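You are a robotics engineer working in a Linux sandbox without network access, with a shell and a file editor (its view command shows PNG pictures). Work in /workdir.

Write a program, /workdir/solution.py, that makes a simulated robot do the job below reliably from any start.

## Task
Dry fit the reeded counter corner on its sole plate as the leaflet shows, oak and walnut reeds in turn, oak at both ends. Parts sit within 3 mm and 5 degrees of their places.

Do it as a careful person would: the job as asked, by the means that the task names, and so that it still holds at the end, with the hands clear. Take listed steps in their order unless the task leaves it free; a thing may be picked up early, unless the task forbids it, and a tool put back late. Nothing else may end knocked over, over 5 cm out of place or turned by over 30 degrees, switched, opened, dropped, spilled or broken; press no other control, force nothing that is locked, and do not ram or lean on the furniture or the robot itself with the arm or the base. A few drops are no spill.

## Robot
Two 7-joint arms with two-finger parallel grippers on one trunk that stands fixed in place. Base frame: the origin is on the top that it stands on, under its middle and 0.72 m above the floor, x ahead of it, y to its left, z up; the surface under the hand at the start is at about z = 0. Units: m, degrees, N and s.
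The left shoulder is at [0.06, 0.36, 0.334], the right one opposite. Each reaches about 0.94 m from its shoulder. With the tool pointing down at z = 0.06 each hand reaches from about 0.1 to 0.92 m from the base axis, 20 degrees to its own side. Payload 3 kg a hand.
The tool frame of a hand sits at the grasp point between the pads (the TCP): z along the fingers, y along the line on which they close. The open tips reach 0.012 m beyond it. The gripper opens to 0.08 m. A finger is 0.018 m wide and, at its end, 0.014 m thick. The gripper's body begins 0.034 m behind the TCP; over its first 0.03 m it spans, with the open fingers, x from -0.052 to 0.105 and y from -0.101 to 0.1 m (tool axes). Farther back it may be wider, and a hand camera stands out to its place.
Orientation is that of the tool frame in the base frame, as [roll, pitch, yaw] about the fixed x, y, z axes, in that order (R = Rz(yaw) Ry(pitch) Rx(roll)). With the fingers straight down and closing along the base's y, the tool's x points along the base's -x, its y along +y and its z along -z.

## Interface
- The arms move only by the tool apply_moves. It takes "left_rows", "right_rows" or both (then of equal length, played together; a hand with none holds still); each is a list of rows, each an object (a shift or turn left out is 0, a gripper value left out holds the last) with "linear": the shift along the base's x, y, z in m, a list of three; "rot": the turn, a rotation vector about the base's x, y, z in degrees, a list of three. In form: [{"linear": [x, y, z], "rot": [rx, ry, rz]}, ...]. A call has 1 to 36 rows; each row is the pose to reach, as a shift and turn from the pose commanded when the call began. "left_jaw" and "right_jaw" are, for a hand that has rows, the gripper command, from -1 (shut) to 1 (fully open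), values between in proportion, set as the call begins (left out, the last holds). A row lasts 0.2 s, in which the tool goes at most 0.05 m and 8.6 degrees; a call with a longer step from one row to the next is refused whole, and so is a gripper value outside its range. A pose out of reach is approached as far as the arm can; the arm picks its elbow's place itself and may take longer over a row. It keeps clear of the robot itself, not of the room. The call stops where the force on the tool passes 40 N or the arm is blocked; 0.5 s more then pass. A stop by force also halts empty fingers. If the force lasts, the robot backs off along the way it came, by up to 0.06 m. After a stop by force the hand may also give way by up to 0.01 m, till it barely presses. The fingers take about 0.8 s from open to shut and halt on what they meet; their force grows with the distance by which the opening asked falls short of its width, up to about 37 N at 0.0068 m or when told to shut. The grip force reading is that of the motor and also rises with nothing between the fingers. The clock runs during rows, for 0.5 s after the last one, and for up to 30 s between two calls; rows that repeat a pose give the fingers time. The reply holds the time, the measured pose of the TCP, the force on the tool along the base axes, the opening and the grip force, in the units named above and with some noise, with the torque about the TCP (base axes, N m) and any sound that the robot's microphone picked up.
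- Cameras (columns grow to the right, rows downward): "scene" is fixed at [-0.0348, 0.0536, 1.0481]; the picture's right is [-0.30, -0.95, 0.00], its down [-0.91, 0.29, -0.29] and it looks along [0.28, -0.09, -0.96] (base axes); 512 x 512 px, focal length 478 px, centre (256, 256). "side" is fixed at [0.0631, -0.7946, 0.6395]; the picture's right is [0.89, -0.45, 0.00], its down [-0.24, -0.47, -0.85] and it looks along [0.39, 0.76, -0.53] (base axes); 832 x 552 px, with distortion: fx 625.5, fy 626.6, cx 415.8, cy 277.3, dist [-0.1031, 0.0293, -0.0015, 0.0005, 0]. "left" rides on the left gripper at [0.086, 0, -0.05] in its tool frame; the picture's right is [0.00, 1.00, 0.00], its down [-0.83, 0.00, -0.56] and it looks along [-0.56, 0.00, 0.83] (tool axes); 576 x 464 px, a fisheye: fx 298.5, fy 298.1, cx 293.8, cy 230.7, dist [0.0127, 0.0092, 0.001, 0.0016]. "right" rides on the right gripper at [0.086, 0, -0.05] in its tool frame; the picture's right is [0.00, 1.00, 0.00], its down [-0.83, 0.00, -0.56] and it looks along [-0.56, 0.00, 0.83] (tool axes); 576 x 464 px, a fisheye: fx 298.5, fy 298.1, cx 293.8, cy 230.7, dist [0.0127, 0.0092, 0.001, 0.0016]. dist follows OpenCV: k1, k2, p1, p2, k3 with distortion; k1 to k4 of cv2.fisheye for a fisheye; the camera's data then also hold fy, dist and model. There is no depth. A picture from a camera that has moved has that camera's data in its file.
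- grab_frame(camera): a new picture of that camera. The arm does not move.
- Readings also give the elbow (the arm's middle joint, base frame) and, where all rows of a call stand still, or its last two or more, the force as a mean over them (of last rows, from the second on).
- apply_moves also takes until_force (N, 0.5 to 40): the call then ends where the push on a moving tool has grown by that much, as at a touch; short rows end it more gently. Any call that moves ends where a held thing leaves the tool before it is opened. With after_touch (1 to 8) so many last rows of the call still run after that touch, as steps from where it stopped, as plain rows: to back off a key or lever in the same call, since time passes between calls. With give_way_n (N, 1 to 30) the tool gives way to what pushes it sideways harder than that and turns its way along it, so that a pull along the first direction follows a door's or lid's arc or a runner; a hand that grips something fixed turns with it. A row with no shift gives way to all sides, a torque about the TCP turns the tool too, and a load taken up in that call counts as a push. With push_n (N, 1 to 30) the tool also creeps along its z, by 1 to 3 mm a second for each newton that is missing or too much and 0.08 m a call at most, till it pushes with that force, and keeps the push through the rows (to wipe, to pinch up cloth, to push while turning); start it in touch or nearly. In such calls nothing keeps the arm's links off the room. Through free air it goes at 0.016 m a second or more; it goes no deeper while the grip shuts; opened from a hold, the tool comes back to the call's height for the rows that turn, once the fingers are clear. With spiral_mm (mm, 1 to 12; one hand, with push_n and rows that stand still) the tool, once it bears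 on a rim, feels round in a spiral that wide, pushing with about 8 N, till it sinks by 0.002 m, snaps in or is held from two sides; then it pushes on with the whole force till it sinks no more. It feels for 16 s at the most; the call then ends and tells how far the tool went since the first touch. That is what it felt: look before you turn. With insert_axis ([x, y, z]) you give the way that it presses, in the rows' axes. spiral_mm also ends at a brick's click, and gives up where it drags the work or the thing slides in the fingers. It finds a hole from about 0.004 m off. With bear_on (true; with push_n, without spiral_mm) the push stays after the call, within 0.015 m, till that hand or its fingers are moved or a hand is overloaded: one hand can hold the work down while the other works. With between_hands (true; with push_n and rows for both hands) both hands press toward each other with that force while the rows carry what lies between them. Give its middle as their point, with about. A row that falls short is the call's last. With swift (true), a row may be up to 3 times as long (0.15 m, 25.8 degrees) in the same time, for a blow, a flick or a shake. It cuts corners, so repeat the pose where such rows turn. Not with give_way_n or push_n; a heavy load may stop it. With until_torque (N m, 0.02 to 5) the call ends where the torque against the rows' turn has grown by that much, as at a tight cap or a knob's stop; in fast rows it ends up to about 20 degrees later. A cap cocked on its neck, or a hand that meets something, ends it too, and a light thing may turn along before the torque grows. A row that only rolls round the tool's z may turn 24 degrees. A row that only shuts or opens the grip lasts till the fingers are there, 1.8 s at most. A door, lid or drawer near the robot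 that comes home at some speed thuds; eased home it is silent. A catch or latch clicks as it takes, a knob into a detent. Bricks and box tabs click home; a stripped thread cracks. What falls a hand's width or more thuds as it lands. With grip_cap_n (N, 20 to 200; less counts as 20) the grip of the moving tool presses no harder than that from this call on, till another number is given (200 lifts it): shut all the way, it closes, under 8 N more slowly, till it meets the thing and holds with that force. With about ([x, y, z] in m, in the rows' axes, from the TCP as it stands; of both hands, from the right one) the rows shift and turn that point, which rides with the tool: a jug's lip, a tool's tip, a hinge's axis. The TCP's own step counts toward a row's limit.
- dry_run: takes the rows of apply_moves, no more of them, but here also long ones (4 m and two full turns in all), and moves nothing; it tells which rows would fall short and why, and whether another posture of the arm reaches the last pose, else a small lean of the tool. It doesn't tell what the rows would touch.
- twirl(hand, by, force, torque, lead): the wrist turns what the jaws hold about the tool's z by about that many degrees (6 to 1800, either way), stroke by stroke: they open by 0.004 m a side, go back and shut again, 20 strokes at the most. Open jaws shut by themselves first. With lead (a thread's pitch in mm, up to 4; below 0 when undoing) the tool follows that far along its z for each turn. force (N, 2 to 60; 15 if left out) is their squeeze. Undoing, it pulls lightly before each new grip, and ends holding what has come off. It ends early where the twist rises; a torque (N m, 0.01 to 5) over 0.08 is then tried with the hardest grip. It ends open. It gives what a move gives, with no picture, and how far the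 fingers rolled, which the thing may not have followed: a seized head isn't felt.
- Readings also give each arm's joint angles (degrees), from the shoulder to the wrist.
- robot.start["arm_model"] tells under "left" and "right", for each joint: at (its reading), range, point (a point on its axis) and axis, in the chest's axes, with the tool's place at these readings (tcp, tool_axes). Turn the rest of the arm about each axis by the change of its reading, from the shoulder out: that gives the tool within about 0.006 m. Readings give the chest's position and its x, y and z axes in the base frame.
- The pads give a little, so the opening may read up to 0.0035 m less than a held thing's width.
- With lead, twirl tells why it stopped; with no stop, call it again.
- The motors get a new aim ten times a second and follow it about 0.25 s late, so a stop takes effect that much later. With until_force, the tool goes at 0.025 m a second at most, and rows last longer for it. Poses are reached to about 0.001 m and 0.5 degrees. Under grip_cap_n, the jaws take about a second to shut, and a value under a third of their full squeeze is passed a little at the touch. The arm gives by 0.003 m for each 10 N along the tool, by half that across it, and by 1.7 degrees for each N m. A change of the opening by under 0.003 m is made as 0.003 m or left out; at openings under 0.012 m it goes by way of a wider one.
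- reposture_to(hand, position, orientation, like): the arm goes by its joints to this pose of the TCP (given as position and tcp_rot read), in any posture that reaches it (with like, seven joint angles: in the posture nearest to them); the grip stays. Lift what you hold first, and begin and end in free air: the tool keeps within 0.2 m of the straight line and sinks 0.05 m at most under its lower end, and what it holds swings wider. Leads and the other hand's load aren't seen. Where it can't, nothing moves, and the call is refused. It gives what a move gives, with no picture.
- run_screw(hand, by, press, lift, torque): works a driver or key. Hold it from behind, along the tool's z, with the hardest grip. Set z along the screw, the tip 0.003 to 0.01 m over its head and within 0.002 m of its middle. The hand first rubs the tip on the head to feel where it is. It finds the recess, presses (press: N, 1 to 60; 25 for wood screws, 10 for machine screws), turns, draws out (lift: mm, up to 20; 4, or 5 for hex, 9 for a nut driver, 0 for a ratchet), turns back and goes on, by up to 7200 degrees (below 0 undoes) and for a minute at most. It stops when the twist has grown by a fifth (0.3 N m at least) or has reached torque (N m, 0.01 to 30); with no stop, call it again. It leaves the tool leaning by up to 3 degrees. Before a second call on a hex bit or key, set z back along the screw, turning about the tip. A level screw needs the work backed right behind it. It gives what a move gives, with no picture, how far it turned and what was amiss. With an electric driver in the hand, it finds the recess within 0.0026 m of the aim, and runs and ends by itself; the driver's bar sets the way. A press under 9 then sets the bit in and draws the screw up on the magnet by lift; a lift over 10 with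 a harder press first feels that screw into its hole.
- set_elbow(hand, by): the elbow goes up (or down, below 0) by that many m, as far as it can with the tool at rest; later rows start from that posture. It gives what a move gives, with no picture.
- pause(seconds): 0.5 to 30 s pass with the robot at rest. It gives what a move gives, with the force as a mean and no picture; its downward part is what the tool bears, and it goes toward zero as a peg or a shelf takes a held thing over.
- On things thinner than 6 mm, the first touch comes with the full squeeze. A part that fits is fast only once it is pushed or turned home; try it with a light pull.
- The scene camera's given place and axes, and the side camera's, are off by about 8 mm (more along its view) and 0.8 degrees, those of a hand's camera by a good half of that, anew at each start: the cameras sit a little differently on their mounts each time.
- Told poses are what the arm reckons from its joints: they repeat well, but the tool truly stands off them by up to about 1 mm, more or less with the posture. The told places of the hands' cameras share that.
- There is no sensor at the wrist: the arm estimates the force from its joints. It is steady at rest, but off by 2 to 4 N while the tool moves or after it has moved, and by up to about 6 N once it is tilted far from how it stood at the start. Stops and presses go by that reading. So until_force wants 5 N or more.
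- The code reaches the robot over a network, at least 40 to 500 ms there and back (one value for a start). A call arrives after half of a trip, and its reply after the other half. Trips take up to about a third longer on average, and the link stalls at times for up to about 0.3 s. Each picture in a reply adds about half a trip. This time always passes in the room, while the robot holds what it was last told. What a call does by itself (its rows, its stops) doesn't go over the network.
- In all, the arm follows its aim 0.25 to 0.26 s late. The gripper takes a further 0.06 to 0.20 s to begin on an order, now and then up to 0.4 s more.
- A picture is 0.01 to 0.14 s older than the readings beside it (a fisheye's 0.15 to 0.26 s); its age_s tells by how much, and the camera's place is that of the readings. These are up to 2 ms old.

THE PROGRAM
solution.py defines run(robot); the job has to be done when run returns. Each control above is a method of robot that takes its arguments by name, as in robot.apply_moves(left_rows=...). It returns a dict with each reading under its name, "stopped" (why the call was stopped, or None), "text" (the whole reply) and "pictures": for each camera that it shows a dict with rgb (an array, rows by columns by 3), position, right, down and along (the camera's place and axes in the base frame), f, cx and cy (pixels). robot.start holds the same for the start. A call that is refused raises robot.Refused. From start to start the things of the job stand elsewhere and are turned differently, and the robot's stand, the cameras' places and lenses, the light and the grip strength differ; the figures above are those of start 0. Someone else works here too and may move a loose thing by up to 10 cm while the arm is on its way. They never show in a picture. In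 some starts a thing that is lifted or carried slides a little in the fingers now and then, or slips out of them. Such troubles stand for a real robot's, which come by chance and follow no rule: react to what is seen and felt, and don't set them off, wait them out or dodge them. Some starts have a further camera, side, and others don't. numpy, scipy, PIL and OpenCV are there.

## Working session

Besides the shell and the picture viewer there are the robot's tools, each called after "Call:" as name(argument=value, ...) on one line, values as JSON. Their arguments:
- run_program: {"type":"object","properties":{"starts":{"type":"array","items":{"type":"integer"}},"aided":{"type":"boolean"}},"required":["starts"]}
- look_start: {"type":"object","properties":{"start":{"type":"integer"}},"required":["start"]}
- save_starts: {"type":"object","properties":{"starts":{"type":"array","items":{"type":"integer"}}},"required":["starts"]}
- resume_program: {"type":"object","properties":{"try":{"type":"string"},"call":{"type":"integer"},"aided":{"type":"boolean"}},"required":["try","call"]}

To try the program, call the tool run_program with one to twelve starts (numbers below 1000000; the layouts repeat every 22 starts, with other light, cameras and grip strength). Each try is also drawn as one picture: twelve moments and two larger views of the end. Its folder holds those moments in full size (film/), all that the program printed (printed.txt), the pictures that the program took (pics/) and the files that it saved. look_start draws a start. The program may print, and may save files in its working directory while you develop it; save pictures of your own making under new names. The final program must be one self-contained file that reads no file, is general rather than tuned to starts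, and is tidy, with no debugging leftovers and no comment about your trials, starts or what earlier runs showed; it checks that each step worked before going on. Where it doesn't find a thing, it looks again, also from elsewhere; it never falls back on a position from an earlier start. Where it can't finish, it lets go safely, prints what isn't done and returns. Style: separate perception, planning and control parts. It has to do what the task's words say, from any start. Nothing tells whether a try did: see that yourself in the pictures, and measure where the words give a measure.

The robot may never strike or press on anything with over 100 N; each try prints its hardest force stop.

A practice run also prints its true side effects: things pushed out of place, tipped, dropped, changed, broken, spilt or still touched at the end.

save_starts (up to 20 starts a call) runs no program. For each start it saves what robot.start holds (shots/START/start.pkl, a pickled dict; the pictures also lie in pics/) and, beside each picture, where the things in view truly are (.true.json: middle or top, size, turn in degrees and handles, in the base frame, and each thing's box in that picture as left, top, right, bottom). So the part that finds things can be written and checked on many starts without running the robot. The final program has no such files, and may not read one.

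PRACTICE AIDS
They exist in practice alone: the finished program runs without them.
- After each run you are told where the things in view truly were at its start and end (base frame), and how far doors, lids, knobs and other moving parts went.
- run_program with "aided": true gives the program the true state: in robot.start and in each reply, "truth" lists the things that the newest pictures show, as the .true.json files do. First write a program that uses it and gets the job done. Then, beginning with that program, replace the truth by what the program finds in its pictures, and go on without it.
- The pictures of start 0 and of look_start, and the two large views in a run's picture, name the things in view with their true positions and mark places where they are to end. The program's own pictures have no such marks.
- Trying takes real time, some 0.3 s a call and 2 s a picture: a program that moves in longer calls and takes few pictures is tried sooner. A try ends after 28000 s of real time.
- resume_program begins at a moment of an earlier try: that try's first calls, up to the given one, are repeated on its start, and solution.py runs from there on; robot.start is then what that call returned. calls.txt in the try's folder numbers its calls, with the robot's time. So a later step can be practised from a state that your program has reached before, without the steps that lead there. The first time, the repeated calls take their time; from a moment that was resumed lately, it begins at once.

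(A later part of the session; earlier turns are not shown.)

```bash
cd /workdir && cat src/40_motion.py
```

```text
# =============================================================================
# Planning: motions of an arm
# =============================================================================

TRAVEL_HEIGHT = 0.15
EASY_POSTURE = 0.7
# The room to keep between the arms: the robot asks for more in a swing than in a straight move.
ARM_BERTH, SWING_BERTH = 22 * MM, 44 * MM
# How far back the upper arm may lean in a swing.
BACKMOST = np.radians(-48)


def posture_cost(model, postures):
    """Low for postures that are far from the joints' ends and little twisted."""
    cramp = (np.clip(25 - model.margins(postures), 0, None) ** 2).sum(-1) / 250
    return cramp + 0.5 * (postures[..., [2, 4]] ** 2).sum(-1)


def easy_postures(model, tool, limit):
    """The postures for a tool pose that cost less than a limit, the easiest first."""
    postures = model.postures(tool)
    costs = posture_cost(model, postures)
    order = np.argsort(costs)
    postures = postures[order[costs[order] < limit + EASY_POSTURE]]
    postures = postures[model.margins(postures).min(1) > 3]
    return postures[model.own_gap(postures) > 0]


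@lru_cache(maxsize=20000)
def rising_tracks(model, tool, rise, limit):
    """A few unlike ways for an arm to take its tool straight up from a pose (given as a flat tuple)."""
    tool, tried, tracks = np.reshape(tool, (4, 4)), [], []
    for joints in easy_postures(model, tool, limit):
        if len(tried) < 5 and all(np.abs(joints - other).max() > 0.3 for other in tried):
            tried.append(joints)
            track = model.follow(joints, [raised(tool, h) for h in np.linspace(0, rise, 3)])
            if track is not None and model.margins(track).min() > 3 and model.own_gap(track).min() > 0:
                tracks.append(track)
    return tracks


@dataclass
class Reach:
    """A posture to swing to, and how awkward it is."""
    joints: np.ndarray
    cost: float


class Space:
    """The room that one arm has to move in, given the obstacles and where the other arm is."""

    def __init__(self, model, present, obstacles, other_centres, other_radii, barred=()):
        self.model, self.present, self.obstacles, self.barred = model, present, obstacles, barred
        self.other_centres, self.other_radii = other_centres, other_radii

    def _ball_gaps(self, centres, radii):
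        """The gaps of balls from the room and from the other arm."""
        points = centres.reshape(-1, 3)
        close = self.obstacles[self.obstacles.distances(points[::3]).min(0) < 0.2]
        room = np.minimum(close.distances(points).min(1, initial=1.0), points[:, 2])
        arm = (length(points[:, None] - self.other_centres) - self.other_radii).min(1)
        return room.reshape(centres.shape[:-1]) - radii, arm.reshape(centres.shape[:-1]) - radii

    def _is_clear(self, track):
        """Whether the links are safely clear along a rising track; the hand is only checked against the robot."""
        links = self.model.ball_links
        room, arm = self._ball_gaps(self.model.balls(track)[:, links > 1], self.model.ball_radii[links > 1])
        return room[:, links[links > 1] < 7].min() > 10 * MM and arm.min() > ARM_BERTH and track[-1, 1] > BACKMOST

    def _is_barred(self, tool):
        """Whether the hand has already failed at about this place and turn."""
        steps = [difference(barred, tool) for barred in self.barred]
        return any(length(step[:2]) < 8 * MM and length(step[3:]) < 0.4 for step in steps)

    def travel_gap(self, joints, load):
        """Above zero where the arm, the hand and its load (a thing in the tool's frame) may swing freely."""
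        links, tools = self.model.ball_links, self.model.forward(joints)
        centres, radii = self.model.balls(joints)[:, links > 1], self.model.ball_radii[links > 1]
        carried = PALM + fingers(JAW_OPEN)
        if load:
            core = carry(load.pose, load.shape.skin)
            centres = np.concatenate([centres, times(tools[:, None, :3, :3], core) + tools[:, None, :3, 3]], 1)
            radii = np.r_[radii, np.full(len(core), load.shape.size[0] / 2)]
            carried = carried + load.boxes
        room, arm = self._ball_gaps(centres, radii)
        column = length(centres[:, np.sum(links > 1):, :2] - self.model.shoulder[:2]) - radii[np.sum(links > 1):]
        height = carried.placed(tools).lowest().reshape(len(joints), -1).min(1)
        return np.min([room.min(1) - 15 * MM, arm.min(1) - SWING_BERTH, self.model.own_gap(joints),
                       column.min(1, initial=1.0) - 85 * MM, height - TRAVEL_HEIGHT + 20 * MM,
                       0.3 * (joints[:, 1] - BACKMOST)], 0)

    def _reach(self, track):
        """The reach for the last posture of a track."""
        cost = posture_cost(self.model, track).max() + 0.03 * dot(track[-1] - self.present, track[-1] - self.present)
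        return Reach(track[-1], max(0.0, cost - EASY_POSTURE))

    def stand(self, tool, load=None):
        """The best posture for a tool pose in free air, or None."""
        postures = [] if self._is_barred(tool) else easy_postures(self.model, tool, 2.5)[::2]
        clear = postures[self.travel_gap(postures, load) > 0] if len(postures) else []
        return first(self._reach(joints[None]) for joints in clear)

    def descent(self, tool, rise, limit):
        """The best posture from which the tool can come straight down by `rise` to a pose, or None."""
        if self._is_barred(tool):
            return None
        tracks = rising_tracks(self.model, tuple(tool.round(5).flat), round(rise, 3), 2.5 if limit < 7 else 7.0)
        return first(self._reach(track) for track in tracks if self._is_clear(track))

    def backed_off(self, joints):
        """A posture with the tool drawn level away from the other arm till a swing may begin or end there."""
        for _ in range(4):
            apart = self.model.balls(joints)[:, None] - self.other_centres
            gaps = length(apart) - self.model.ball_radii[:, None] - self.other_radii
            away = unit(apart.reshape(-1, 3)[gaps.argmin()] * (1, 1, 0))
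            track = self.model.follow(joints, [pose(20 * MM * away) @ self.model.forward(joints)])
            if gaps.min() > SWING_BERTH or track is None or self.model.margins(track).min() < 3:
                break
            joints = track[-1]
        return joints

    def route(self, start, goal, load, rng, direct=True):
        """Postures through which the arm can swing to the goal in straight lines of its joints, or None."""
        least = min(0.0, self.travel_gap(np.array([start, goal]), load).min() - 4 * MM)

        def free(a, b):
            return self.travel_gap(np.linspace(a, b, 3 + int(np.abs(b - a).max() / 0.07)), load).min() >= least

        def span(*postures):
            return length(np.diff(postures, axis=0)).sum()

        if direct and free(start, goal):
            return self._split(start, goal)
        outward, inward = [], []
        for spread in (0.15, 0.3, 0.5, 0.8, 1.2):
            vias = start + rng.uniform(-0.1, 1.1, (150, 1)) * (goal - start) + rng.normal(0, spread, (150, 7))
            vias = vias[self.model.margins(vias).min(1) > 8]
            vias = vias[self.travel_gap(vias, load) > 10 * MM] if len(vias) else vias
            for via in sorted(vias, key=lambda v: span(start, v, goal))[:25]:
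                there, onward = free(start, via), free(via, goal)
                if there and onward:
                    return self._split(start, via) + self._split(via, goal)
                outward += [via] * int(there)
                inward += [via] * int(onward)
            for a, b in sorted(itertools.product(outward, inward), key=lambda ab: span(start, *ab, goal))[:40]:
                if free(a, b):
                    return self._split(start, a) + self._split(a, b) + self._split(b, goal)
        return None

    def _split(self, start, end):
        """Cut a swing into pieces in which the tool neither bows out nor sags more than the robot allows."""
        places = self.model.forward(np.linspace(start, end, 13))[:, :3, 3]
        bow = length(places - np.linspace(places[0], places[-1], 13)).max()
        if bow < 0.16 and places[:, 2].min() > places[[0, -1], 2].min() - 0.035:
            return [end]
        return self._split(start, (start + end) / 2) + self._split((start + end) / 2, end)


def viewpoint(target, azimuth, distance, slope=26.0):
    """The tool pose at which the camera, facing along an azimuth, sees a target `slope` degrees off the vertical."""
    tool = turn("z", azimuth) @ turn("y", 26.0 - slope) @ TOOL_DOWN
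    ray = carry(turn("z", azimuth) @ turn("y", -slope), -UP)
    return pose(target - distance * ray - carry(tool, CAMERA_MOUNT[:3, 3])) @ tool
```

```bash
cd /workdir && cat src/60_control.py
```

```text
# =============================================================================
# Control
# =============================================================================

class Mishap(Exception):
    """A step did not go as planned. `place` is where things may no longer be as they were."""

    def __init__(self, text, place=None):
        super().__init__(text)
        self.place = place


class Arm:
    """One arm with its gripper and camera. Tool poses are given in the frame that the camera's data use."""

    ROW_TIME, MOST_ROWS = 0.2, 36

    def __init__(self, robot, readings, hand):
        self.robot, self.readings, self.hand = robot, readings, hand
        self.model = ArmModel(robot.start, hand)
        self.lens = None
        self.bias = np.zeros(3)
        self.offset = EYE
        self.barred = []
        self.load = None

    def _call(self, control, **arguments):
        self.readings.update(control(**arguments))
        if self.load and self.opening < 5 * MM:
            lost, self.load = self.load.at(self.tool @ self.load.pose), None
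            raise Mishap(f"the {lost.shape.name} slipped out of the {self.hand} hand", lost.middle)

    def _read(self, name):
        return np.array(self.readings[f"{self.hand}_{name}"])

    @property
    def joints(self):
        return np.radians(self._read("joint angles"))

    @property
    def tool(self):
        rotation = Rotation.from_euler("xyz", self._read("tcp_rot"), degrees=True).as_matrix()
        return pose(self._read("position") + self.bias, rotation)

    @property
    def opening(self):
        return float(self._read("grip_width"))

    @property
    def force(self):
        return self._read("ft_force")

    def links(self, farthest=7):
        """Cubes about the links, for masking them out of pictures."""
        keep = self.model.ball_links <= farthest
        return Boxes.around(self.model.balls(self.joints)[keep], 0.85 * self.model.ball_radii[keep])

    def swing(self, joints):
        """Go to a posture by the joints. Tells whether the robot found a way to it."""
        tool = self.model.forward(joints)
        angles = Rotation.from_matrix(tool[:3, :3]).as_euler("xyz", degrees=True)
        try:
            self._call(self.robot.reposture_to, hand=self.hand, position=(tool[:3, 3] - self.bias).tolist(),
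                       orientation=angles.tolist(), like=np.degrees(joints).tolist())
        except self.robot.Refused:
            return False
        if self.readings["stopped"] or length(self.tool[:3, 3] - tool[:3, 3]) > 15 * MM:
            raise Mishap(f"the {self.hand} arm was held up on its way")
        return self.is_at(joints)

    def is_at(self, joints):
        return np.abs(self.joints - joints).max() < 0.5 and length((self.tool - self.model.forward(joints))[:3, 3]) < 0.02

    def _rows(self, legs):
        """Rows along straight legs, each given as its end pose and its speed."""
        start = here = self.tool
        rows = []
        for end, speed in legs:
            step = difference(here, end)
            count = max(1, int(np.ceil(max(length(step[:3]) / (speed * self.ROW_TIME), length(step[3:]) / 0.1))))
            rows += [difference(start, between(here, end, (k + 1) / count)) for k in range(count)]
            here = end
        return rows

    def glide(self, *legs, opening=None, wait=0, **options):
        """Set the jaws, wait so many rows, then move in straight lines. Tells whether the move was stopped."""
        rows = [np.zeros(6)] * wait + self._rows(legs)
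        rows = [rows[k] for k in np.linspace(len(rows) - 1, 0, min(len(rows), self.MOST_ROWS - 1)).astype(int)[::-1]]
        options[f"{self.hand}_rows"] = [{"linear": row[:3].tolist(), "rot": np.degrees(row[3:]).tolist()}
                                        for row in rows + rows[-1:]]
        if opening is not None:
            options[f"{self.hand}_jaw"] = float(np.clip(2 * opening / JAW_OPEN - 1, -1, 1))
        self._call(self.robot.apply_moves, **options)
        return bool(self.readings["stopped"])

    def reach(self, *legs, slack=3 * MM, **options):
        """Glide, and insist on getting there."""
        stopped = self.glide(*legs, **options)
        miss = difference(self.tool, legs[-1][0])
        if length(miss[:3]) > slack or length(miss[3:]) > 10 * slack:
            raise Mishap(f"the {self.hand} hand did not get where it was sent", self.tool[:3, 3] if stopped else None)

    def edge_to(self, joints):
        """Glide to the tool pose of a posture close by, unless the tool is about there."""
        tool = self.model.forward(joints)
        if length(difference(self.tool, tool)[:3]) > 15 * MM:
            self.glide((tool, 0.12))

    def set_jaws(self, opening):
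        self.glide(opening=opening, wait=3 + int(abs(opening - self.opening) / JAW_OPEN * 5))

    def rise(self):
        """Go straight up till the hand and its load clear what stands on the bench."""
        carried = PALM + fingers(JAW_OPEN) + (self.load.boxes if self.load else Boxes())
        height = TRAVEL_HEIGHT - carried.placed(self.tool).lowest().min()
        if height > 8 * MM:
            self.reach((raised(self.tool, min(height, 24 * MM)), 0.06), (raised(self.tool, height), 0.15), slack=10 * MM)

    def look(self, other):
        """Let the arm come to rest and take a picture."""
        self._call(self.robot.pause, seconds=0.5)
        picture = self.robot.grab_frame(camera=self.hand)["pictures"][self.hand]
        self.lens = self.lens or Lens(picture)
        view = View(picture, self.lens, self.opening, self.links(5) + other.links() + CAMERA_POST)
        self.bias = view.tool[:3, 3] - self._read("position")
        return view


class Rig:
    """Both arms. One works at a time while the other rests, leaning back."""

    def __init__(self, robot, room):
        self.robot, self.room = robot, room
        readings = dict(robot.start)
        self.arms = {hand: Arm(robot, readings, hand) for hand in HANDS}
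        self.rng = np.random.default_rng(0)

    def other(self, arm):
        return self.arms[HANDS[arm.hand == "left"]]

    def space(self, arm, obstacles, other_resting=True):
        other = self.other(arm)
        joints = REST if other_resting else other.joints
        return Space(arm.model, arm.joints, obstacles, other.model.balls(joints), other.model.ball_radii, arm.barred)

    def swing(self, arm, joints):
        """Take an arm to a posture; close to the other arm it goes in a straight line."""
        for attempt in range(4):
            space = self.space(arm, self.room.obstacles(), other_resting=False)
            arm.edge_to(space.backed_off(arm.joints))
            route = space.route(arm.joints, space.backed_off(joints), arm.load, self.rng, direct=attempt != 1)
            if route and all(arm.swing(posture) for posture in route):
                arm.edge_to(joints)
                return
        arm.barred.append(arm.model.forward(joints))
        raise Mishap(f"the {arm.hand} arm finds no way")

    def rest(self, arm):
        if not arm.is_at(REST):
            self.swing(arm, REST)

    def travel(self, arm, joints):
        self.rest(self.other(arm))
        self.swing(arm, joints)

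    def look(self, arm):
        return arm.look(self.other(arm))


class Scout:
    """Takes the cameras round and keeps the model of the room up to date."""

    # For the left hand: the x and y to look at, the azimuth and the distance. The right hand mirrors it.
    TOUR = ((0.4, 0.51, -30, 0.55), (0.36, 0.47, -100, 0.45), (0.42, 0.47, 10, 0.45), (0.27, 0.47, 130, 0.45),
            (0.3, 0.15, -120, 0.45), (0.42, 0.15, -10, 0.45))
    # Changes of azimuth, distance and slope to fall back on where an arm can't take the view asked for.
    VARIANTS = sorted(itertools.product((0, 15, -15, 30, -30), (0, 0.06, 0.12), (26, 8, 42)),
                      key=lambda variant: abs(variant[0]) / 20 + variant[1] / 0.05 + abs(variant[2] - 26) / 12)

    def __init__(self, rig, room):
        self.rig, self.room = rig, room
        self.tours = 0

    def _view(self, arm, target, azimuth, distance):
        """A list with a view of a spot on the bench; empty where the arm can't get one."""
        for swivel, farther, slope in self.VARIANTS:
            tool = viewpoint(np.r_[target[:2], 0.0], azimuth + swivel, distance + farther, slope)
            reach = self.rig.space(arm, self.room.obstacles()).stand(tool, arm.load)
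            if reach:
                try:
                    self.rig.travel(arm, reach.joints)
                except Mishap:
                    continue
                return [self.rig.look(arm)]
        return []

    def _tour(self):
        """Views of the whole bench; each tour takes them from elsewhere than the one before."""
        views, swivel = [], (0, 45, -45)[self.tours % 3]
        self.tours += 1
        for arm, (x, y, azimuth, distance) in itertools.product(self.rig.arms.values(), self.TOUR):
            views += self._view(arm, (x, arm.model.side * y), arm.model.side * azimuth + swivel, distance)
        return views

    def _calibrate(self, views):
        """Find the sole plate and, on it, how each camera sits. Returns the further views taken, or None."""
        plate = Search(views, []).rough_plate((0.05, 0.7, -0.6, 0.6))
        if plate is None:
            return None
        fits, more = {}, []
        for arm in reversed(self.rig.arms.values()):
            for azimuths in ((-90, -10, 70), (-130, -50, 30, 110)):
                for azimuth in azimuths:
                    more += self._view(arm, plate.middle, arm.model.side * azimuth, 0.29)
                fit = calibrate([view for view in views + more if view.lens is arm.lens], plate, Boxes())
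                if fit.holds(0.8):
                    fits[arm] = fit.pose
                    break
            else:
                return None
        plate.pose = between(*fits.values(), 0.5)
        for arm, seen in fits.items():
            arm.offset = seen @ inverse(plate.pose)
        self.room.things.append(plate)
        return more

    def _recount(self, views, region):
        """Strike out the loose things that the views belie, then look for whatever is lacking."""
        room = self.room
        for thing in room.loose():
            if is_gone(views, thing, room.others(thing)):
                room.things.remove(thing)
        for part in map(room.seated, room.next_slots()):
            if room.lacking(part.shape) and is_there(views, part, room.things):
                room.things.append(part)
        search = Search(views, room.things)
        for awkward, shape in itertools.product((False, True), STOCK):
            if room.lacking(shape) and (shape in LOOSE or not awkward):
                for thing in search.find(shape, room.lacking(shape), region, awkward):
                    room.admit(thing)

    def survey(self):
        """Look over the whole bench."""
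        views = self._tour()
        if not self.room.of(PLATE):
            more = self._calibrate(views)
            if more is None:
                return
            views += more
        self._recount(views, self.room.bench())
        self.room.surveyed = True

    def look_around(self, place):
        """Look over the part of the bench about a place."""
        arms = sorted(self.rig.arms.values(), key=lambda arm: abs(length(place[:2] - arm.model.shoulder[:2]) - 0.48))
        views = []
        for arm, azimuth in itertools.product(arms, (-110, 0, 110, 180)):
            if len(views) < 4:
                views += self._view(arm, place, azimuth, 0.36)
        x0, x1, y0, y1 = self.room.bench()
        self._recount(views, (max(x0, place[0] - 0.25), min(x1, place[0] + 0.25),
                              max(y0, place[1] - 0.25), min(y1, place[1] + 0.25)))


class Fitter:
    """Carries out moves, and checks each stage by sight or by touch."""

    # Where to feel for a slot, in millimetres along the arc and out from it.
    NUDGES = sorted(itertools.product((0, 1.5, -1.5, 3, -3), (0, 1.5, -1.5)), key=lambda n: np.hypot(n[0], 1.4 * n[1]))

    def __init__(self, rig, room):
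        self.rig, self.room = rig, room

    def _spot(self, views, thing):
        """Bring a thing's pose up to date from the view from above it and, later, the one from close by."""
        others = self.room.others(thing)
        fit = examine(views, thing, others, 6 * MM if len(views) == 1 else 3 * MM)
        if not fit.holds(0.55) or belies(views[-1], thing.at(fit.pose), others):
            self.room.things.remove(thing)
            raise Mishap(f"the {thing.shape.name} is not where it was", thing.middle)
        ends_in_sight = len(views) == 1 or thing.shape is not CAP
        if ends_in_sight or mismatch(thing, thing.at(fit.pose)) > 3 * MM:
            thing.pose = fit.pose

    def _approach(self, arm, move):
        """Bring the jaws to just above a thing. Returns the grip's tool pose, or None if the plan no longer fits."""
        thing, grip, planned = move.thing, move.grip, move.thing.pose
        hand = (PALM + fingers(grip.opening)).placed(grip.tool)
        standoff = 12 * MM + max(fingers(0.0).placed(grip.tool).landing(thing.boxes, grip.opening / 2),
                                 hand.landing(self.room.without(thing).obstacles(), 6 * MM))
        self.rig.travel(arm, move.reach.joints)
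        views = []
        for _ in range(2):
            views.append(self.rig.look(arm))
            self._spot(views, thing)
            tool = thing.pose @ inverse(planned) @ grip.tool
            change = difference(grip.tool, tool)
            if length(change[:3]) > 5 * MM or length(change[3:]) > np.radians(5):
                return None
            arm.reach((raised(tool, standoff), 0.12), opening=grip.opening)
        return tool

    def fetch(self, arm, move):
        """Take a thing and lift it. Tells whether that was done; if not, the thing's pose has been corrected."""
        tool = self._approach(arm, move)
        if tool is None:
            return False
        arm.barred.append(tool)
        arm.reach((tool, 0.025), until_force=9)
        arm.set_jaws(0.0)
        self.room.things.remove(move.thing)
        if not -4.5 * MM < arm.opening - move.grip.width < 2.5 * MM:
            arm.set_jaws(move.grip.opening)
            raise Mishap(f"the jaws missed the {move.thing.shape.name}", move.thing.middle)
        arm.barred.pop()
        arm.load = move.grip.load
        arm.rise()
        return True

    def drag(self, arm, move):
        """Press on a thing with the fingertips and slide it along the bench."""
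        tool = self._approach(arm, move)
        if tool is None:
            return
        arm.barred.append(tool)
        arm.glide((raised(tool, 3 * MM), 0.025), (raised(tool, -3 * MM), 0.01), until_force=6)
        arm.glide((raised(arm.tool, -1.5 * MM), 0.02), (raised(move.slide @ arm.tool, -1.5 * MM), 0.025), until_force=25)
        move.thing.pose = move.slide @ move.thing.pose
        arm.rise()
        self._spot([self.rig.look(arm)], move.thing)

    def _sight_guide(self, arm, view, slot):
        """Note how far off this hand's camera shows the arc that guides a part to its slot, if it shows it."""
        guide = self.room.of(slot.guide)[0]
        sunk = [thing for thing in self.room.things if thing.slot and thing.shape in (STUD,) + REEDS and slot.guide is RIB]
        offset = guide_offset(view, guide, boxes_of(self.room.others(guide, *sunk)) + arm.load.boxes.placed(view.tool))
        if offset is not None:
            arm.offset = offset

    def _aim(self, arm, goal):
        """Look at the load and at its goal from close above. Returns the goal's pose as this camera sees it."""
        entry = goal.slot.entry if goal.slot else 20 * MM
        above = raised(goal.pose @ inverse(arm.load.pose), entry + 20 * MM)
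        arm.reach((above, 0.12))
        if goal.slot and goal.shape in ARCS:
            arm.glide((pose(-0.12 * goal.pose[:3, 0]) @ above, 0.12))
        view = self.rig.look(arm)
        fit = fit_load(view, arm.load)
        if fit.holds(0.55):
            arm.load = arm.load.at(fit.pose)
        elif goal.slot:
            raise Mishap(f"the {goal.shape.name} can't be made out in the hand")
        if not goal.slot:
            return goal.pose
        self._sight_guide(arm, view, goal.slot)
        return arm.offset @ goal.pose

    def _short(self, arm, placing, tool):
        """How far above a tool pose the hand has to stop."""
        return shortfall(tool, arm.load, arm.opening, placing.opening, 1 * MM, self.room.obstacles())

    def _insert(self, arm, placing, target):
        """Feel for the load's slot and push it in. Tells whether it went in as far as the hand can follow."""
        slot, hold = placing.goal.slot, inverse(arm.load.pose)
        short = self._short(arm, placing, placing.goal.pose @ hold)
        if short > slot.drop + 2 * MM:
            raise Mishap(f"the {slot.shape.name} sits badly in the hand")
        end = max(short, -1.5 * MM)
        begun = max(end, slot.entry - 7 * MM)

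        def push(tool, height, speed, force):
            arm.glide((raised(tool, height), speed), until_force=force)
            return arm.tool[2, 3] - tool[2, 3] < max(height, 0.0) + 2.5 * MM

        arm.reach((raised(target @ hold, slot.entry + 14 * MM), 0.08))
        for along, out in self.NUDGES:
            tool = nudged(self.room, placing.goal.at(target), along * MM, out * MM) @ hold
            arm.glide((raised(arm.tool, max(0.0, tool[2, 3] + slot.entry + 4 * MM - arm.tool[2, 3])), 0.03),
                      (raised(tool, slot.entry + 4 * MM), 0.025))
            if push(tool, begun, 0.01, 8 if slot.shape in ARCS else 13):
                if push(tool, end, 0.025, 14):
                    return True
                break
        arm.glide((raised(tool, slot.entry + 20 * MM), 0.04))
        return False

    def _set_down(self, arm, placing, target):
        """Lower the load till it stands on the bench, or the hand can go no deeper."""
        tool = target @ inverse(arm.load.pose)
        end = max(self._short(arm, placing, tool), -3 * MM)
        arm.glide((raised(tool, 30 * MM), 0.025), (raised(tool, 4 * MM), 0.025), (raised(tool, end), 0.008), until_force=7)
        return True

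    def _sink(self, arm, opening):
        """Feel whether a reed that was let go has sunk into the plate; if not, push it on by its tip."""
        for _ in range(3):
            low = arm.tool
            arm.glide((raised(low, 6 * MM), 0.03))
            arm.set_jaws(0.0)
            if arm.opening < 5 * MM:
                return
            arm.glide((low, 0.01), until_force=12)
            arm.set_jaws(opening)

    def deliver(self, arm, placing):
        """Bring the load to its goal and let go. Tells whether that was done; if not, the load has shifted."""
        goal, planned = placing.goal, arm.load.pose
        self.rig.travel(arm, placing.reach.joints)
        for _ in range(3):
            target = self._aim(arm, goal)
            if length(difference(planned, arm.load.pose)[3:]) > np.radians(7):
                return False
            if (self._insert if goal.slot else self._set_down)(arm, placing, target):
                break
        else:
            raise Mishap(f"the {goal.shape.name} does not go in", goal.middle)
        load, opening = arm.load, self._let_go(arm, placing.opening)
        if goal.slot and goal.shape in REEDS:
            self._sink(arm, opening)
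        self.room.things.append(goal)
        arm.rise()
        self._check(arm, goal, load)
        return True

    def _let_go(self, arm, least):
        """Open the jaws as wide as there is room for, so that nothing clings to a pad. Returns the opening."""
        def squeeze(opening):
            return fingers(opening).placed(arm.tool).landing(self.room.obstacles(), 4 * MM)

        wider = (min(JAW_OPEN, arm.opening + gap * MM) for gap in (40, 30, 20))
        opening = first(opening for opening in wider if squeeze(opening) <= max(0.0, squeeze(least))) or least
        arm.load = None
        arm.set_jaws(opening)
        return opening

    def _check(self, arm, part, load):
        """See that a part is where it was put; if not, feel whether it has come up between the jaws."""
        view, others = self.rig.look(arm), self.room.others(part)
        if part.slot:
            done = is_seated(view, replace(part, pose=arm.offset @ part.pose), boxes_of(others))
        else:
            fit = examine([view], part, others, 6 * MM)
            part.pose, done = fit.pose, fit.holds(0.55)
        if not done:
            self.room.things.remove(part)
            arm.set_jaws(0.0)
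            if arm.opening > 5 * MM:
                arm.load = load
                raise Mishap(f"the {part.shape.name} clung to the {arm.hand} hand")
            raise Mishap(f"the {part.shape.name} does not seem to sit right", part.middle)

    def let_down(self, arm):
        """For want of a plan, lower the load where it is till it touches, and let go. Returns the place."""
        lowest = (hand_with(arm.load).placed(arm.tool)).lowest().min()
        arm.glide((raised(arm.tool, -lowest), 0.025), until_force=7)
        self._let_go(arm, min(JAW_OPEN, arm.opening + 12 * MM))
        arm.rise()
        return arm.tool[:3, 3]
```

```bash
cd /workdir && cat src/50_transfer.py src/70_job.py
```

```text
# =============================================================================
# Planning: grips and goals
# =============================================================================

# How far from its end a bar is held, in millimetres, each with its cost.
UPRIGHT_DEPTHS = {STUD: ((22, 0), (14, 0.8), (2, 3)), DOWEL: ((6, 0), (0, 1)),
                  **dict.fromkeys(REEDS, ((12, 0), (2, 1.5)))}
LYING_DEPTHS = {STUD: ((28, 0), (40, 0.7), (51, 1.5), (5, 4), (70, 4)), DOWEL: ((5, 0), (9, 1), (14, 2)),
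                **dict.fromkeys(REEDS, ((12, 0), (25, 0.7), (40, 1.5), (55, 2.5), (80, 4)))}
# Ways to come down with open jaws, the roomiest first: the gap to the thing, the berth to others, the cost.
APPROACHES = ((10 * MM, 6 * MM, 0.0), (6 * MM, 4 * MM, 0.6), (4 * MM, 2 * MM, 1.8), (2.5 * MM, 0.7 * MM, 4.5))
PAD_HALF_WIDTH = 9 * MM
SHOULDERS = np.array([[0.06, 0.36], [0.06, -0.36]])


@dataclass
class Grip:
    """Where the tool takes a thing. `load` is the thing in the tool's frame, its z toward the end that is to be up."""
    tool: np.ndarray
    load: Thing
    width: float
    opening: float = 0.0
    cost: float = 0.0


def pad_reach(degrees):
    """How far the pads stand out from the TCP along a direction that is so many degrees off the fingers'."""
    return FINGER_TIP * abs(np.cos(np.radians(degrees))) + PAD_HALF_WIDTH * abs(np.sin(np.radians(degrees)))


def arc_grips(thing):
    for angle, spin, lean in itertools.product(range(-35, 36, 5), (0, 180), (0, 15, -15, 30, -30)):
        spot = on_arc((ARC_INNER + ARC_OUTER) / 2, angle, 3.5 * MM + pad_reach(lean))
        tool = spot @ turn("z", spin) @ turn("y", lean) @ TOOL_DOWN
        yield Grip(thing.pose @ tool, thing.at(inverse(tool)), ARC_OUTER - ARC_INNER,
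                   cost=(angle / 14) ** 2 + abs(lean) / 8 + 2.0 * (tool[2, 0] < -0.1))


def bar_holds(thing, breadth):
    """Offset, depth, lean and cost of the holds on a bar that is so broad across the jaws."""
    if thing.lying:
        for (depth, cost), lean in itertools.product(LYING_DEPTHS[thing.shape], range(-90, 91, 15)):
            offset = np.sign(lean) * max(0.0, pad_reach(90 - lean) + 2.2 * MM - breadth / 2)
            yield offset, depth * MM, lean, cost + abs(lean) / 45
    else:
        offsets = (0, 3, -3, 5, -5) if thing.shape is DOWEL else (0,)
        for (depth, cost), lean, offset in itertools.product(UPRIGHT_DEPTHS[thing.shape], range(-45, 46, 15), offsets):
            yield offset * MM, depth * MM, lean, cost + abs(lean) / 8 + offset ** 2 / 7


def bar_grips(thing):
    shape = thing.shape
    for frame in (thing.pose, thing.pose @ turn("x", 180)):
        level = np.degrees(np.arctan2(frame[2, 1], frame[2, 0]))
        spins = (0, 90, 180, 270) if not shape.round else (level, level + 180) if thing.lying else range(0, 360, 15)
        for spin in spins if frame[2, 2] > -0.7 else ():
            sideways = not shape.round and spin % 180 > 0
            breadth, width = shape.size[1::-1] if sideways else shape.size[:2]
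            for offset, depth, lean, cost in bar_holds(thing, breadth):
                hold = shift(offset, 0, shape.size[2] / 2 - depth) @ turn("y", lean) @ TOOL_DOWN
                tool = frame @ turn("z", spin) @ hold
                by_tenon = sideways and depth < 8 * MM
                if by_tenon and depth + pad_reach(lean) > TENON_LENGTH - 1.5 * MM:
                    continue
                if tool[2, 2] < -0.65 and abs(tool[2, 1]) < 0.6:
                    yield Grip(tool, thing.at(inverse(hold) @ turn("z", 90 * sideways)),
                               TENON_WIDTH if by_tenon else width, cost=cost + 1.5 * (sideways and not thing.lying))


def all_grips(thing):
    return list(arc_grips(thing) if thing.shape in ARCS else bar_grips(thing))


def shortfall(tool, load, width, opening, berth, obstacles):
    """How far above a tool pose the hand has to stop, with its jaws on the load as well as open."""
    own = load.boxes.placed(tool)
    return 0.8 * MM + max(PALM.placed(tool).landing(obstacles + own, berth + 3 * MM) + 3 * MM,
                          (fingers(width) + fingers(opening)).placed(tool).landing(obstacles, berth),
                          fingers(opening).placed(tool).landing(own.grown(-0.5 * MM), 0.0))


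def hand_with(load):
    return PALM + fingers(JAW_OPEN) + load.boxes


def rise_for(tool, load):
    """How far the tool has to go up for the hand and its load to clear what stands on the bench."""
    return max(30 * MM, TRAVEL_HEIGHT - hand_with(load).placed(tool).lowest().min())


def is_covered(room, thing):
    """Whether something is in the way of lifting a thing straight up."""
    bored = ARCS + (RACK,) if thing.shape in BARS and lean_of(thing.pose) < 10 else ()
    above = [other for other in room.others(thing) if other.shape not in bored and not other.slot]
    return thing.boxes.grown(-3 * MM).landing(boxes_of(above), 0.0) > 4 * MM


def clear_grips(room, thing, limit):
    """The grips on a thing that the hand has room for and that cost less than a limit, the best first."""
    obstacles = room.without(thing).obstacles()
    grips = [] if is_covered(room, thing) else all_grips(thing)
    queue = sorted((grip.cost, k, 0) for k, grip in enumerate(grips))
    while queue and queue[0][0] < limit:
        cost, k, level = heapq.heappop(queue)
        grip, (gap, berth, _) = grips[k], APPROACHES[level]
        opening = min(JAW_OPEN, grip.width + 2 * gap)
        if shortfall(grip.tool, grip.load, grip.width, opening, berth, obstacles) <= 0:
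            yield replace(grip, opening=opening, cost=cost)
        elif level + 1 < len(APPROACHES):
            heapq.heappush(queue, (grip.cost + APPROACHES[level + 1][2], k, level + 1))


def slot_goals(room, load):
    """For each open slot of a load that nothing loose lies over, the part in it in each of its equal turns."""
    shape, clutter = load.shape, boxes_of(room.loose())
    turns = (0,) if shape in ARCS else range(0, 360, 30 if shape.round else 180)
    for slot in room.next_slots():
        part = room.seated(slot)
        if slot.shape is shape and part.boxes.landing(clutter, 2 * MM) <= 0:
            yield [Thing(shape, part.pose @ turn("z", a), slot) for a in turns]


def bench_goals(room, load, lying=False, avoid=Boxes()):
    """For each of the roomiest spots of the bench, the load set down there in many turns.
    An arc may also be laid on an empty rack."""
    shape, (_, far, right, left) = load.shape, room.bench(0.16)
    obstacles = room.obstacles() + boxes_of(room.seated(slot) for slot in SLOTS) + avoid
    spots = lattice(np.arange(0.2, far, 0.02), np.arange(right, left, 0.02), [0.02])
    low, high = (obstacles.distances(spots + z * UP).min(1) for z in (0.0, 0.04))
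    ranges = length(spots[:, None, :2] - SHOULDERS)
    merit = (np.minimum(low, 0.12 if shape in ARCS else 0.07) + np.minimum(high, 0.12)
             - 0.7 * np.abs(ranges - ranges.clip(0.3, 0.8)).sum(1) - 0.06 * length(spots - room.plate.middle))
    attitudes = [shift(-STUD_RADIUS) if shape in ARCS else EYE]
    if lying:
        roll = 0 if shape.round or abs(load.pose[1, 1]) > 0.7 else 90
        attitudes = [turn("y", side) @ turn("z", roll) for side in (90, -90)]
    chosen = []
    for spot in spots[np.argsort(-merit)[:300]]:
        if len(chosen) < 8 and all(length(spot - other) > 0.05 for other in chosen):
            chosen.append(spot)
            goals = [Thing(shape, pose(spot) @ turn("z", a) @ b) for a in range(0, 360, 30) for b in attitudes]
            goals = [goal.at(raised(goal.pose, -goal.boxes.lowest().min())) for goal in goals]
            yield [goal for goal in goals if goal.boxes.landing(obstacles, 22 * MM) < 1 * MM]
    for rack in room.of(RACK) if shape in ARCS else ():
        goals = [Thing(shape, rack.pose @ turn("z", a) @ shift(-STUD_RADIUS, 0, RACK_HEIGHT)) for a in (90, -90)]
        yield [goal for goal in goals if goal.boxes.landing(obstacles, 15 * MM) < 1 * MM]


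def nudged(room, part, along, out):
    """A seated part's pose, moved along the sole plate's arc and out from its centre."""
    centre = room.plate.pose
    outward = unit((part.middle - centre[:3, 3]) * (1, 1, 0))
    return pose(out * outward) @ centre @ turn("z", np.degrees(along / STUD_RADIUS)) @ inverse(centre) @ part.pose


def plain_grip(thing):
    """The most upright grip at a thing's middle."""
    return min(all_grips(thing), key=lambda grip: lean_of(grip.tool) + length(grip.tool[:3, 3] - thing.middle) / MM)


def slides(room, thing, plain):
    """Level ways that bring a thing past the others to where its plain grip has room: ample room first,
    then just enough, then enough once other loose things are out of the way."""
    obstacles, (near, far, right, left) = room.without(thing).obstacles(), room.bench(0.1)
    rolls = thing.shape in BARS and thing.boxes.corners()[..., 2].max() > 0.9 * thing.shape.size[0]
    bearings = (0, 180) if rolls else range(0, 360, 20)
    turns = (0,) if rolls or thing.shape in ARCS else (0, 30, -30, 60, -60)
    middle = pose(thing.middle) @ turn("z", heading(thing.pose, 2 * (thing.shape in BARS)))
    options = sorted(itertools.product(np.arange(0.03, 0.22, 0.02), bearings, turns),
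                     key=lambda option: option[0] + abs(option[2]) / 1500)
    needs = ((12 * MM, JAW_OPEN, obstacles), (6 * MM, plain.width + 12 * MM, obstacles),
             (8 * MM, JAW_OPEN, room.without(*room.loose()).obstacles()))
    for (berth, opening, around), (distance, bearing, angle) in itertools.product(needs, options):
        end = middle @ turn("z", bearing) @ shift(distance) @ turn("z", angle - bearing)
        if (near < end[0, 3] < far and right < end[1, 3] < left
                and shortfall(end @ inverse(middle) @ plain.tool, plain.load, plain.width, opening, berth, around) <= 0):
            way = np.array([between(middle, end, share) @ inverse(middle) for share in np.linspace(0, 1, 9)])
            if thing.boxes.grown(-2 * MM).placed(way[1:]).gap(obstacles) > 0:
                yield way


def presses(thing):
    """Grips that only press on the top of a thing, the fingertips spread along it."""
    spread = 40 * MM if thing.shape in (STUD,) + REEDS else 0.0
    top = np.r_[thing.middle[:2], thing.boxes.corners()[..., 2].max()]
    across = heading(thing.pose, 2) + 90 if thing.shape in BARS else heading(thing.pose)
    for lean, spin in itertools.product((0, 15, -15, 30, -30), (0, 180) if spread else (0, 180, 90, 270)):
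        tool = pose(top + pad_reach(lean) * UP) @ turn("z", across + spin) @ turn("y", lean) @ TOOL_DOWN
        tool = pose(-FINGER_TIP * tool[:3, 2] * (1, 1, 0)) @ tool
        yield Grip(tool, thing.at(inverse(tool) @ thing.pose), spread, spread)


# =============================================================================
# Planning: the next move
# =============================================================================

# Limits to the cost of a move.
EASY, AWKWARD, LAST_RESORT = 4.5, 7.0, 15.0


@dataclass
class Placing:
    """How a load is set down. `goal` is the thing as it is to end up."""
    goal: Thing
    opening: float
    reach: Reach
    cost: float


@dataclass
class Move:
    """A thing is taken and carried to its placing, or else pressed and slid along by the motion `slide`."""
    thing: Thing
    grip: Grip
    hand: str
    reach: Reach
    placing: Placing = None
    slide: np.ndarray = None


class Planner:
    """Chooses which part to move next, by which hand and grip, and where to."""

    def __init__(self, room, space_for):
        self.room, self.space_for = room, space_for
        self.hands = HANDS
        self.within_reach = set()

    def _placing(self, space, room, load, width, goal_sets, limit):
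        """The best way to set a load down, within the first set of goals that offers an easy one."""
        best = None
        for goals in goal_sets(room, load):
            options = []
            for goal in goals:
                tool, drop = goal.pose @ inverse(load.pose), goal.slot.drop if goal.slot else 0.0
                for gap, berth, cost in APPROACHES[1:3] if tool[2, 2] < 0.1 else ():
                    opening = min(JAW_OPEN, width + 2 * gap)
                    short = max(0.0, shortfall(tool, load, width, opening, berth, space.obstacles))
                    if short <= drop:
                        options.append((cost - 0.6 + short / (drop + MM), raised(tool, short), goal, opening))
                        break
            for cost, tool, goal, opening in sorted(options, key=lambda option: option[0]):
                if best and best.cost < cost + 0.1:
                    break
                reach = space.descent(tool, rise_for(tool, load), limit)
                if reach and (not best or cost + reach.cost < best.cost):
                    best = Placing(goal, opening, reach, cost + reach.cost)
            if best and best.cost < 1.5:
                break
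        return best

    def _transfer(self, room, thing, goal_sets, limit):
        """The best move that carries a thing to one of the goals for less than a limit."""
        rest = room.without(thing)
        spaces = {hand: self.space_for(hand, rest.obstacles()) for hand in self.hands}
        best, placings = None, {}
        for grip in clear_grips(room, thing, limit):
            for rank, (hand, space) in enumerate(spaces.items()):
                key, cost = (hand, grip.load.pose.round(4).tobytes()), grip.cost + 0.3 * rank
                if placings.get(key, True) is None or cost + (placings[key].cost if key in placings else 0) >= limit:
                    continue
                reach = space.descent(grip.tool, rise_for(grip.tool, grip.load), limit)
                if reach and key not in placings:
                    placings[key] = self._placing(space, rest, grip.load, grip.width, goal_sets, limit)
                if reach and placings[key] and cost + reach.cost + placings[key].cost < limit:
                    best = Move(thing, grip, hand, reach, placings[key])
                    limit = cost + reach.cost + placings[key].cost - 0.2
            if grip.cost >= limit:
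                break
        return best

    def _to_bench(self, thing, limit, avoid=Boxes()):
        """A move that sets a thing down somewhere else, upright if that can be done."""
        def elsewhere(lying, room, load):
            for goals in bench_goals(room, load, lying, avoid):
                yield [goal for goal in goals if mismatch(goal, thing) > 30 * MM]

        return first(self._transfer(self.room, thing, partial(elsewhere, lying), limit)
                     for lying in sorted({False, thing.lying}))

    def _drag(self, thing, limit):
        """A move that slides a thing, lying flat on the bench, out to where it can be taken."""
        flat = lean_of(thing.pose) > 80 if thing.shape in BARS else lean_of(thing.pose) < 5
        if not flat or is_covered(self.room, thing) or thing.boxes.lowest().min() > 5 * MM:
            return None
        obstacles = self.room.without(thing).obstacles()
        spaces = {hand: self.space_for(hand, obstacles) for hand in self.hands}
        plain = plain_grip(thing)
        ways = (way for way in slides(self.room, thing, plain) if any(
            space.descent(way[-1] @ plain.tool @ turn("z", spin), 0.15, 3.0) for space in spaces.values() for spin in (0, 180)))
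        for way in itertools.islice(ways, 30):
            for grip, (hand, space) in itertools.product(presses(thing), spaces.items()):
                tools, rise = way @ grip.tool, rise_for(grip.tool, grip.load)
                if (PALM.placed(tools).landing(obstacles, 7 * MM) < -6 * MM
                        and fingers(grip.opening).placed(tools).landing(obstacles, 2 * MM) < -3 * MM):
                    reach, end = space.descent(tools[0], rise, limit), space.descent(tools[-1], rise, limit)
                    if reach and end and np.abs(reach.joints - end.joints).max() < 1.5:
                        return Move(thing, grip, hand, reach, slide=way[-1])
        return None

    def _unblock(self, thing, limit):
        """A move that takes another loose thing out of a thing's way."""
        others = [other for other in self.room.loose() if other is not thing]
        bare = self.room.without(*others)
        move = self._transfer(bare, thing, slot_goals, limit) or self._transfer(bare, thing, bench_goals, limit)
        if not move:
            return None
        load, goal = move.grip.load, move.placing.goal
        swept = hand_with(load).placed([move.grip.tool] + [goal.pose @ inverse(load.pose)] * bool(goal.slot))
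        blockers = [other for other in others if swept.landing(other.boxes, 6 * MM) > 2 * MM]
        return first(self._to_bench(other, limit, swept) or self._drag(other, limit) for other in blockers)

    def _will_be_shut_in(self, thing):
        """Whether the growing corner will leave too little room to take a thing that lies close to it."""
        gap = thing.boxes.gap(self.room.plate.boxes, 0.15)
        if gap >= 0.15 or thing in self.within_reach:
            return False
        later = self.room.when_due(thing.shape)
        spaces = [self.space_for(hand, later.without(thing).obstacles()) for hand in self.hands]
        if gap > 8 * MM and any(space.descent(grip.tool, rise_for(grip.tool, grip.load), 3.0)
                                for grip in clear_grips(later, thing, 2.5) for space in spaces):
            self.within_reach.add(thing)
        return thing not in self.within_reach

    def _remedy(self, thing, limit, detours):
        """A move that makes a thing easier to take; each detour in a row tries another kind first."""
        remedies = [self._to_bench, self._unblock] + [self._drag] * (limit >= LAST_RESORT)
        return first(remedy(thing, limit) for remedy in (remedies[::-1] if detours % 3 == 2 else remedies))

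    def _moves(self, detours):
        """Moves, or None for each that can't be made, in the order of their merit."""
        room = self.room
        loose = sorted(room.loose(), key=lambda thing: thing.boxes.gap(room.plate.boxes, 0.6) - thing.lying)
        due = [thing for thing in loose if thing.shape is room.next_slots()[0].shape]
        urgent = list(filter(self._will_be_shut_in, loose)) if detours < 8 else []
        for things in [[thing] for thing in urgent if thing not in due] + [[t for t in urgent if t in due], due]:
            for limit in (EASY + detours / 2, AWKWARD + detours / 2, LAST_RESORT):
                for thing in filter(due.__contains__, things):
                    yield self._transfer(room, thing, slot_goals, limit)
                for thing in things:
                    yield self._remedy(thing, limit, detours)

    def next_move(self, busy, detours):
        """The next move, or None. `busy` is the hand at work; after detours, more awkward moves will do."""
        self.hands = sorted(HANDS, key=lambda hand: hand != busy)
        move = first(self._moves(detours))
        if move and move.placing:
            self.within_reach.add(move.placing.goal)
        return move

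    def placing(self, hand, load, width, to_slot):
        """How to set down what a hand holds, as it holds it: in its slot if that is asked for, else on the bench."""
        space = self.space_for(hand, self.room.obstacles())
        choices = [slot_goals] * to_slot + [bench_goals] + [partial(bench_goals, lying=True)] * (load.shape in BARS)
        return first(self._placing(space, self.room, load, width, goal_sets, limit)
                     for goal_sets in choices for limit in (EASY, LAST_RESORT))


# =============================================================================
# The job
# =============================================================================

class Job:
    """Works through the leaflet's steps and picks up again after mishaps."""

    # The effort, in steps, that may be spent on one part, and what a survey counts for.
    PATIENCE, SURVEY_EFFORT = 40, 6

    def __init__(self, robot):
        self.robot, self.room = robot, Room()
        self.rig = Rig(robot, self.room)
        self.scout, self.fitter = Scout(self.rig, self.room), Fitter(self.rig, self.room)
        self.planner = Planner(self.room, lambda hand, obstacles: self.rig.space(self.rig.arms[hand], obstacles))
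        self.arm = self.rig.arms["left"]
        self.effort = self.detours = self.setbacks = self.written_off = 0
        self.doubt = None

    def _forgive(self):
        """Let the hands try again where they have failed."""
        for arm in self.rig.arms.values():
            arm.barred.clear()

    def _survey(self):
        """Look over the bench; parts that this brings no trace of are not sought again before they are due."""
        missing = self.room.missing()
        self.effort += self.SURVEY_EFFORT
        self._forgive()
        self.scout.survey()
        if self.room.surveyed and self.room.missing() >= missing:
            self.written_off = self.room.missing()

    def _deliver(self, placing):
        if self.fitter.deliver(self.arm, placing):
            self.detours, self.setbacks = self.detours + 1, 0

    def _unload(self, to_slot):
        """Find a place for a load whose plan has failed."""
        arm = self.arm
        placing = self.setbacks < 6 and self.planner.placing(arm.hand, arm.load, arm.opening, to_slot)
        if placing:
            self._deliver(placing)
        else:
            self.doubt, self.setbacks = self.fitter.let_down(arm), 0

    def _carry_out(self, move):
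        self.arm = self.rig.arms[move.hand]
        if move.placing is None:
            self.detours += 1
            self.fitter.drag(self.arm, move)
        elif self.fitter.fetch(self.arm, move):
            self.setbacks = 0
            self._deliver(move.placing)

    def _step(self):
        """Do what is most pressing."""
        self.arm.rise()
        if self.arm.load:
            self._unload(to_slot=self.setbacks < 2)
        elif self.doubt is not None:
            place, self.doubt = self.doubt, None
            self.scout.look_around(place)
        else:
            move = self.room.missing() <= self.written_off and self.planner.next_move(self.arm.hand, self.detours)
            if move:
                self._carry_out(move)
            else:
                self._survey()

    def _attempt(self, action, *arguments):
        """Do something; after a mishap, note where to look again."""
        try:
            action(*arguments)
        except (Mishap, self.robot.Refused) as mishap:
            print(f"Setback: {mishap}.")
            self.setbacks += 1
            if getattr(mishap, "place", None) is not None:
                self.doubt = mishap.place

    def work(self):
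        for arm in self.rig.arms.values():
            self._attempt(arm.glide, (raised(arm.tool, max(0.0, 0.38 - arm.tool[2, 3])), 0.2))
        fewest = len(SLOTS)
        while self.room.open_slots() and self.effort < self.PATIENCE:
            self.effort += 1
            self._attempt(self._step)
            if len(self.room.open_slots()) < fewest:
                fewest, self.effort, self.detours = len(self.room.open_slots()), 0, 0
                self.written_off = min(self.written_off, self.room.missing())
                self._forgive()

    def withdraw(self):
        """Set down what is still held and take the hands clear."""
        for _ in range(8):
            self._attempt(self.arm.rise)
            if self.arm.load:
                self._attempt(self._unload, False)
        for arm in self.rig.arms.values():
            self._attempt(self.rig.rest, arm)

    def report(self):
        undone = [slot.shape.name for slot in self.room.open_slots()]
        print("Not fitted: " + ", ".join(undone) + "." if undone else "The corner is dry fitted.")


def run(robot):
    job = Job(robot)
    try:
        job.work()
    finally:
        job.withdraw()
        job.report()
```

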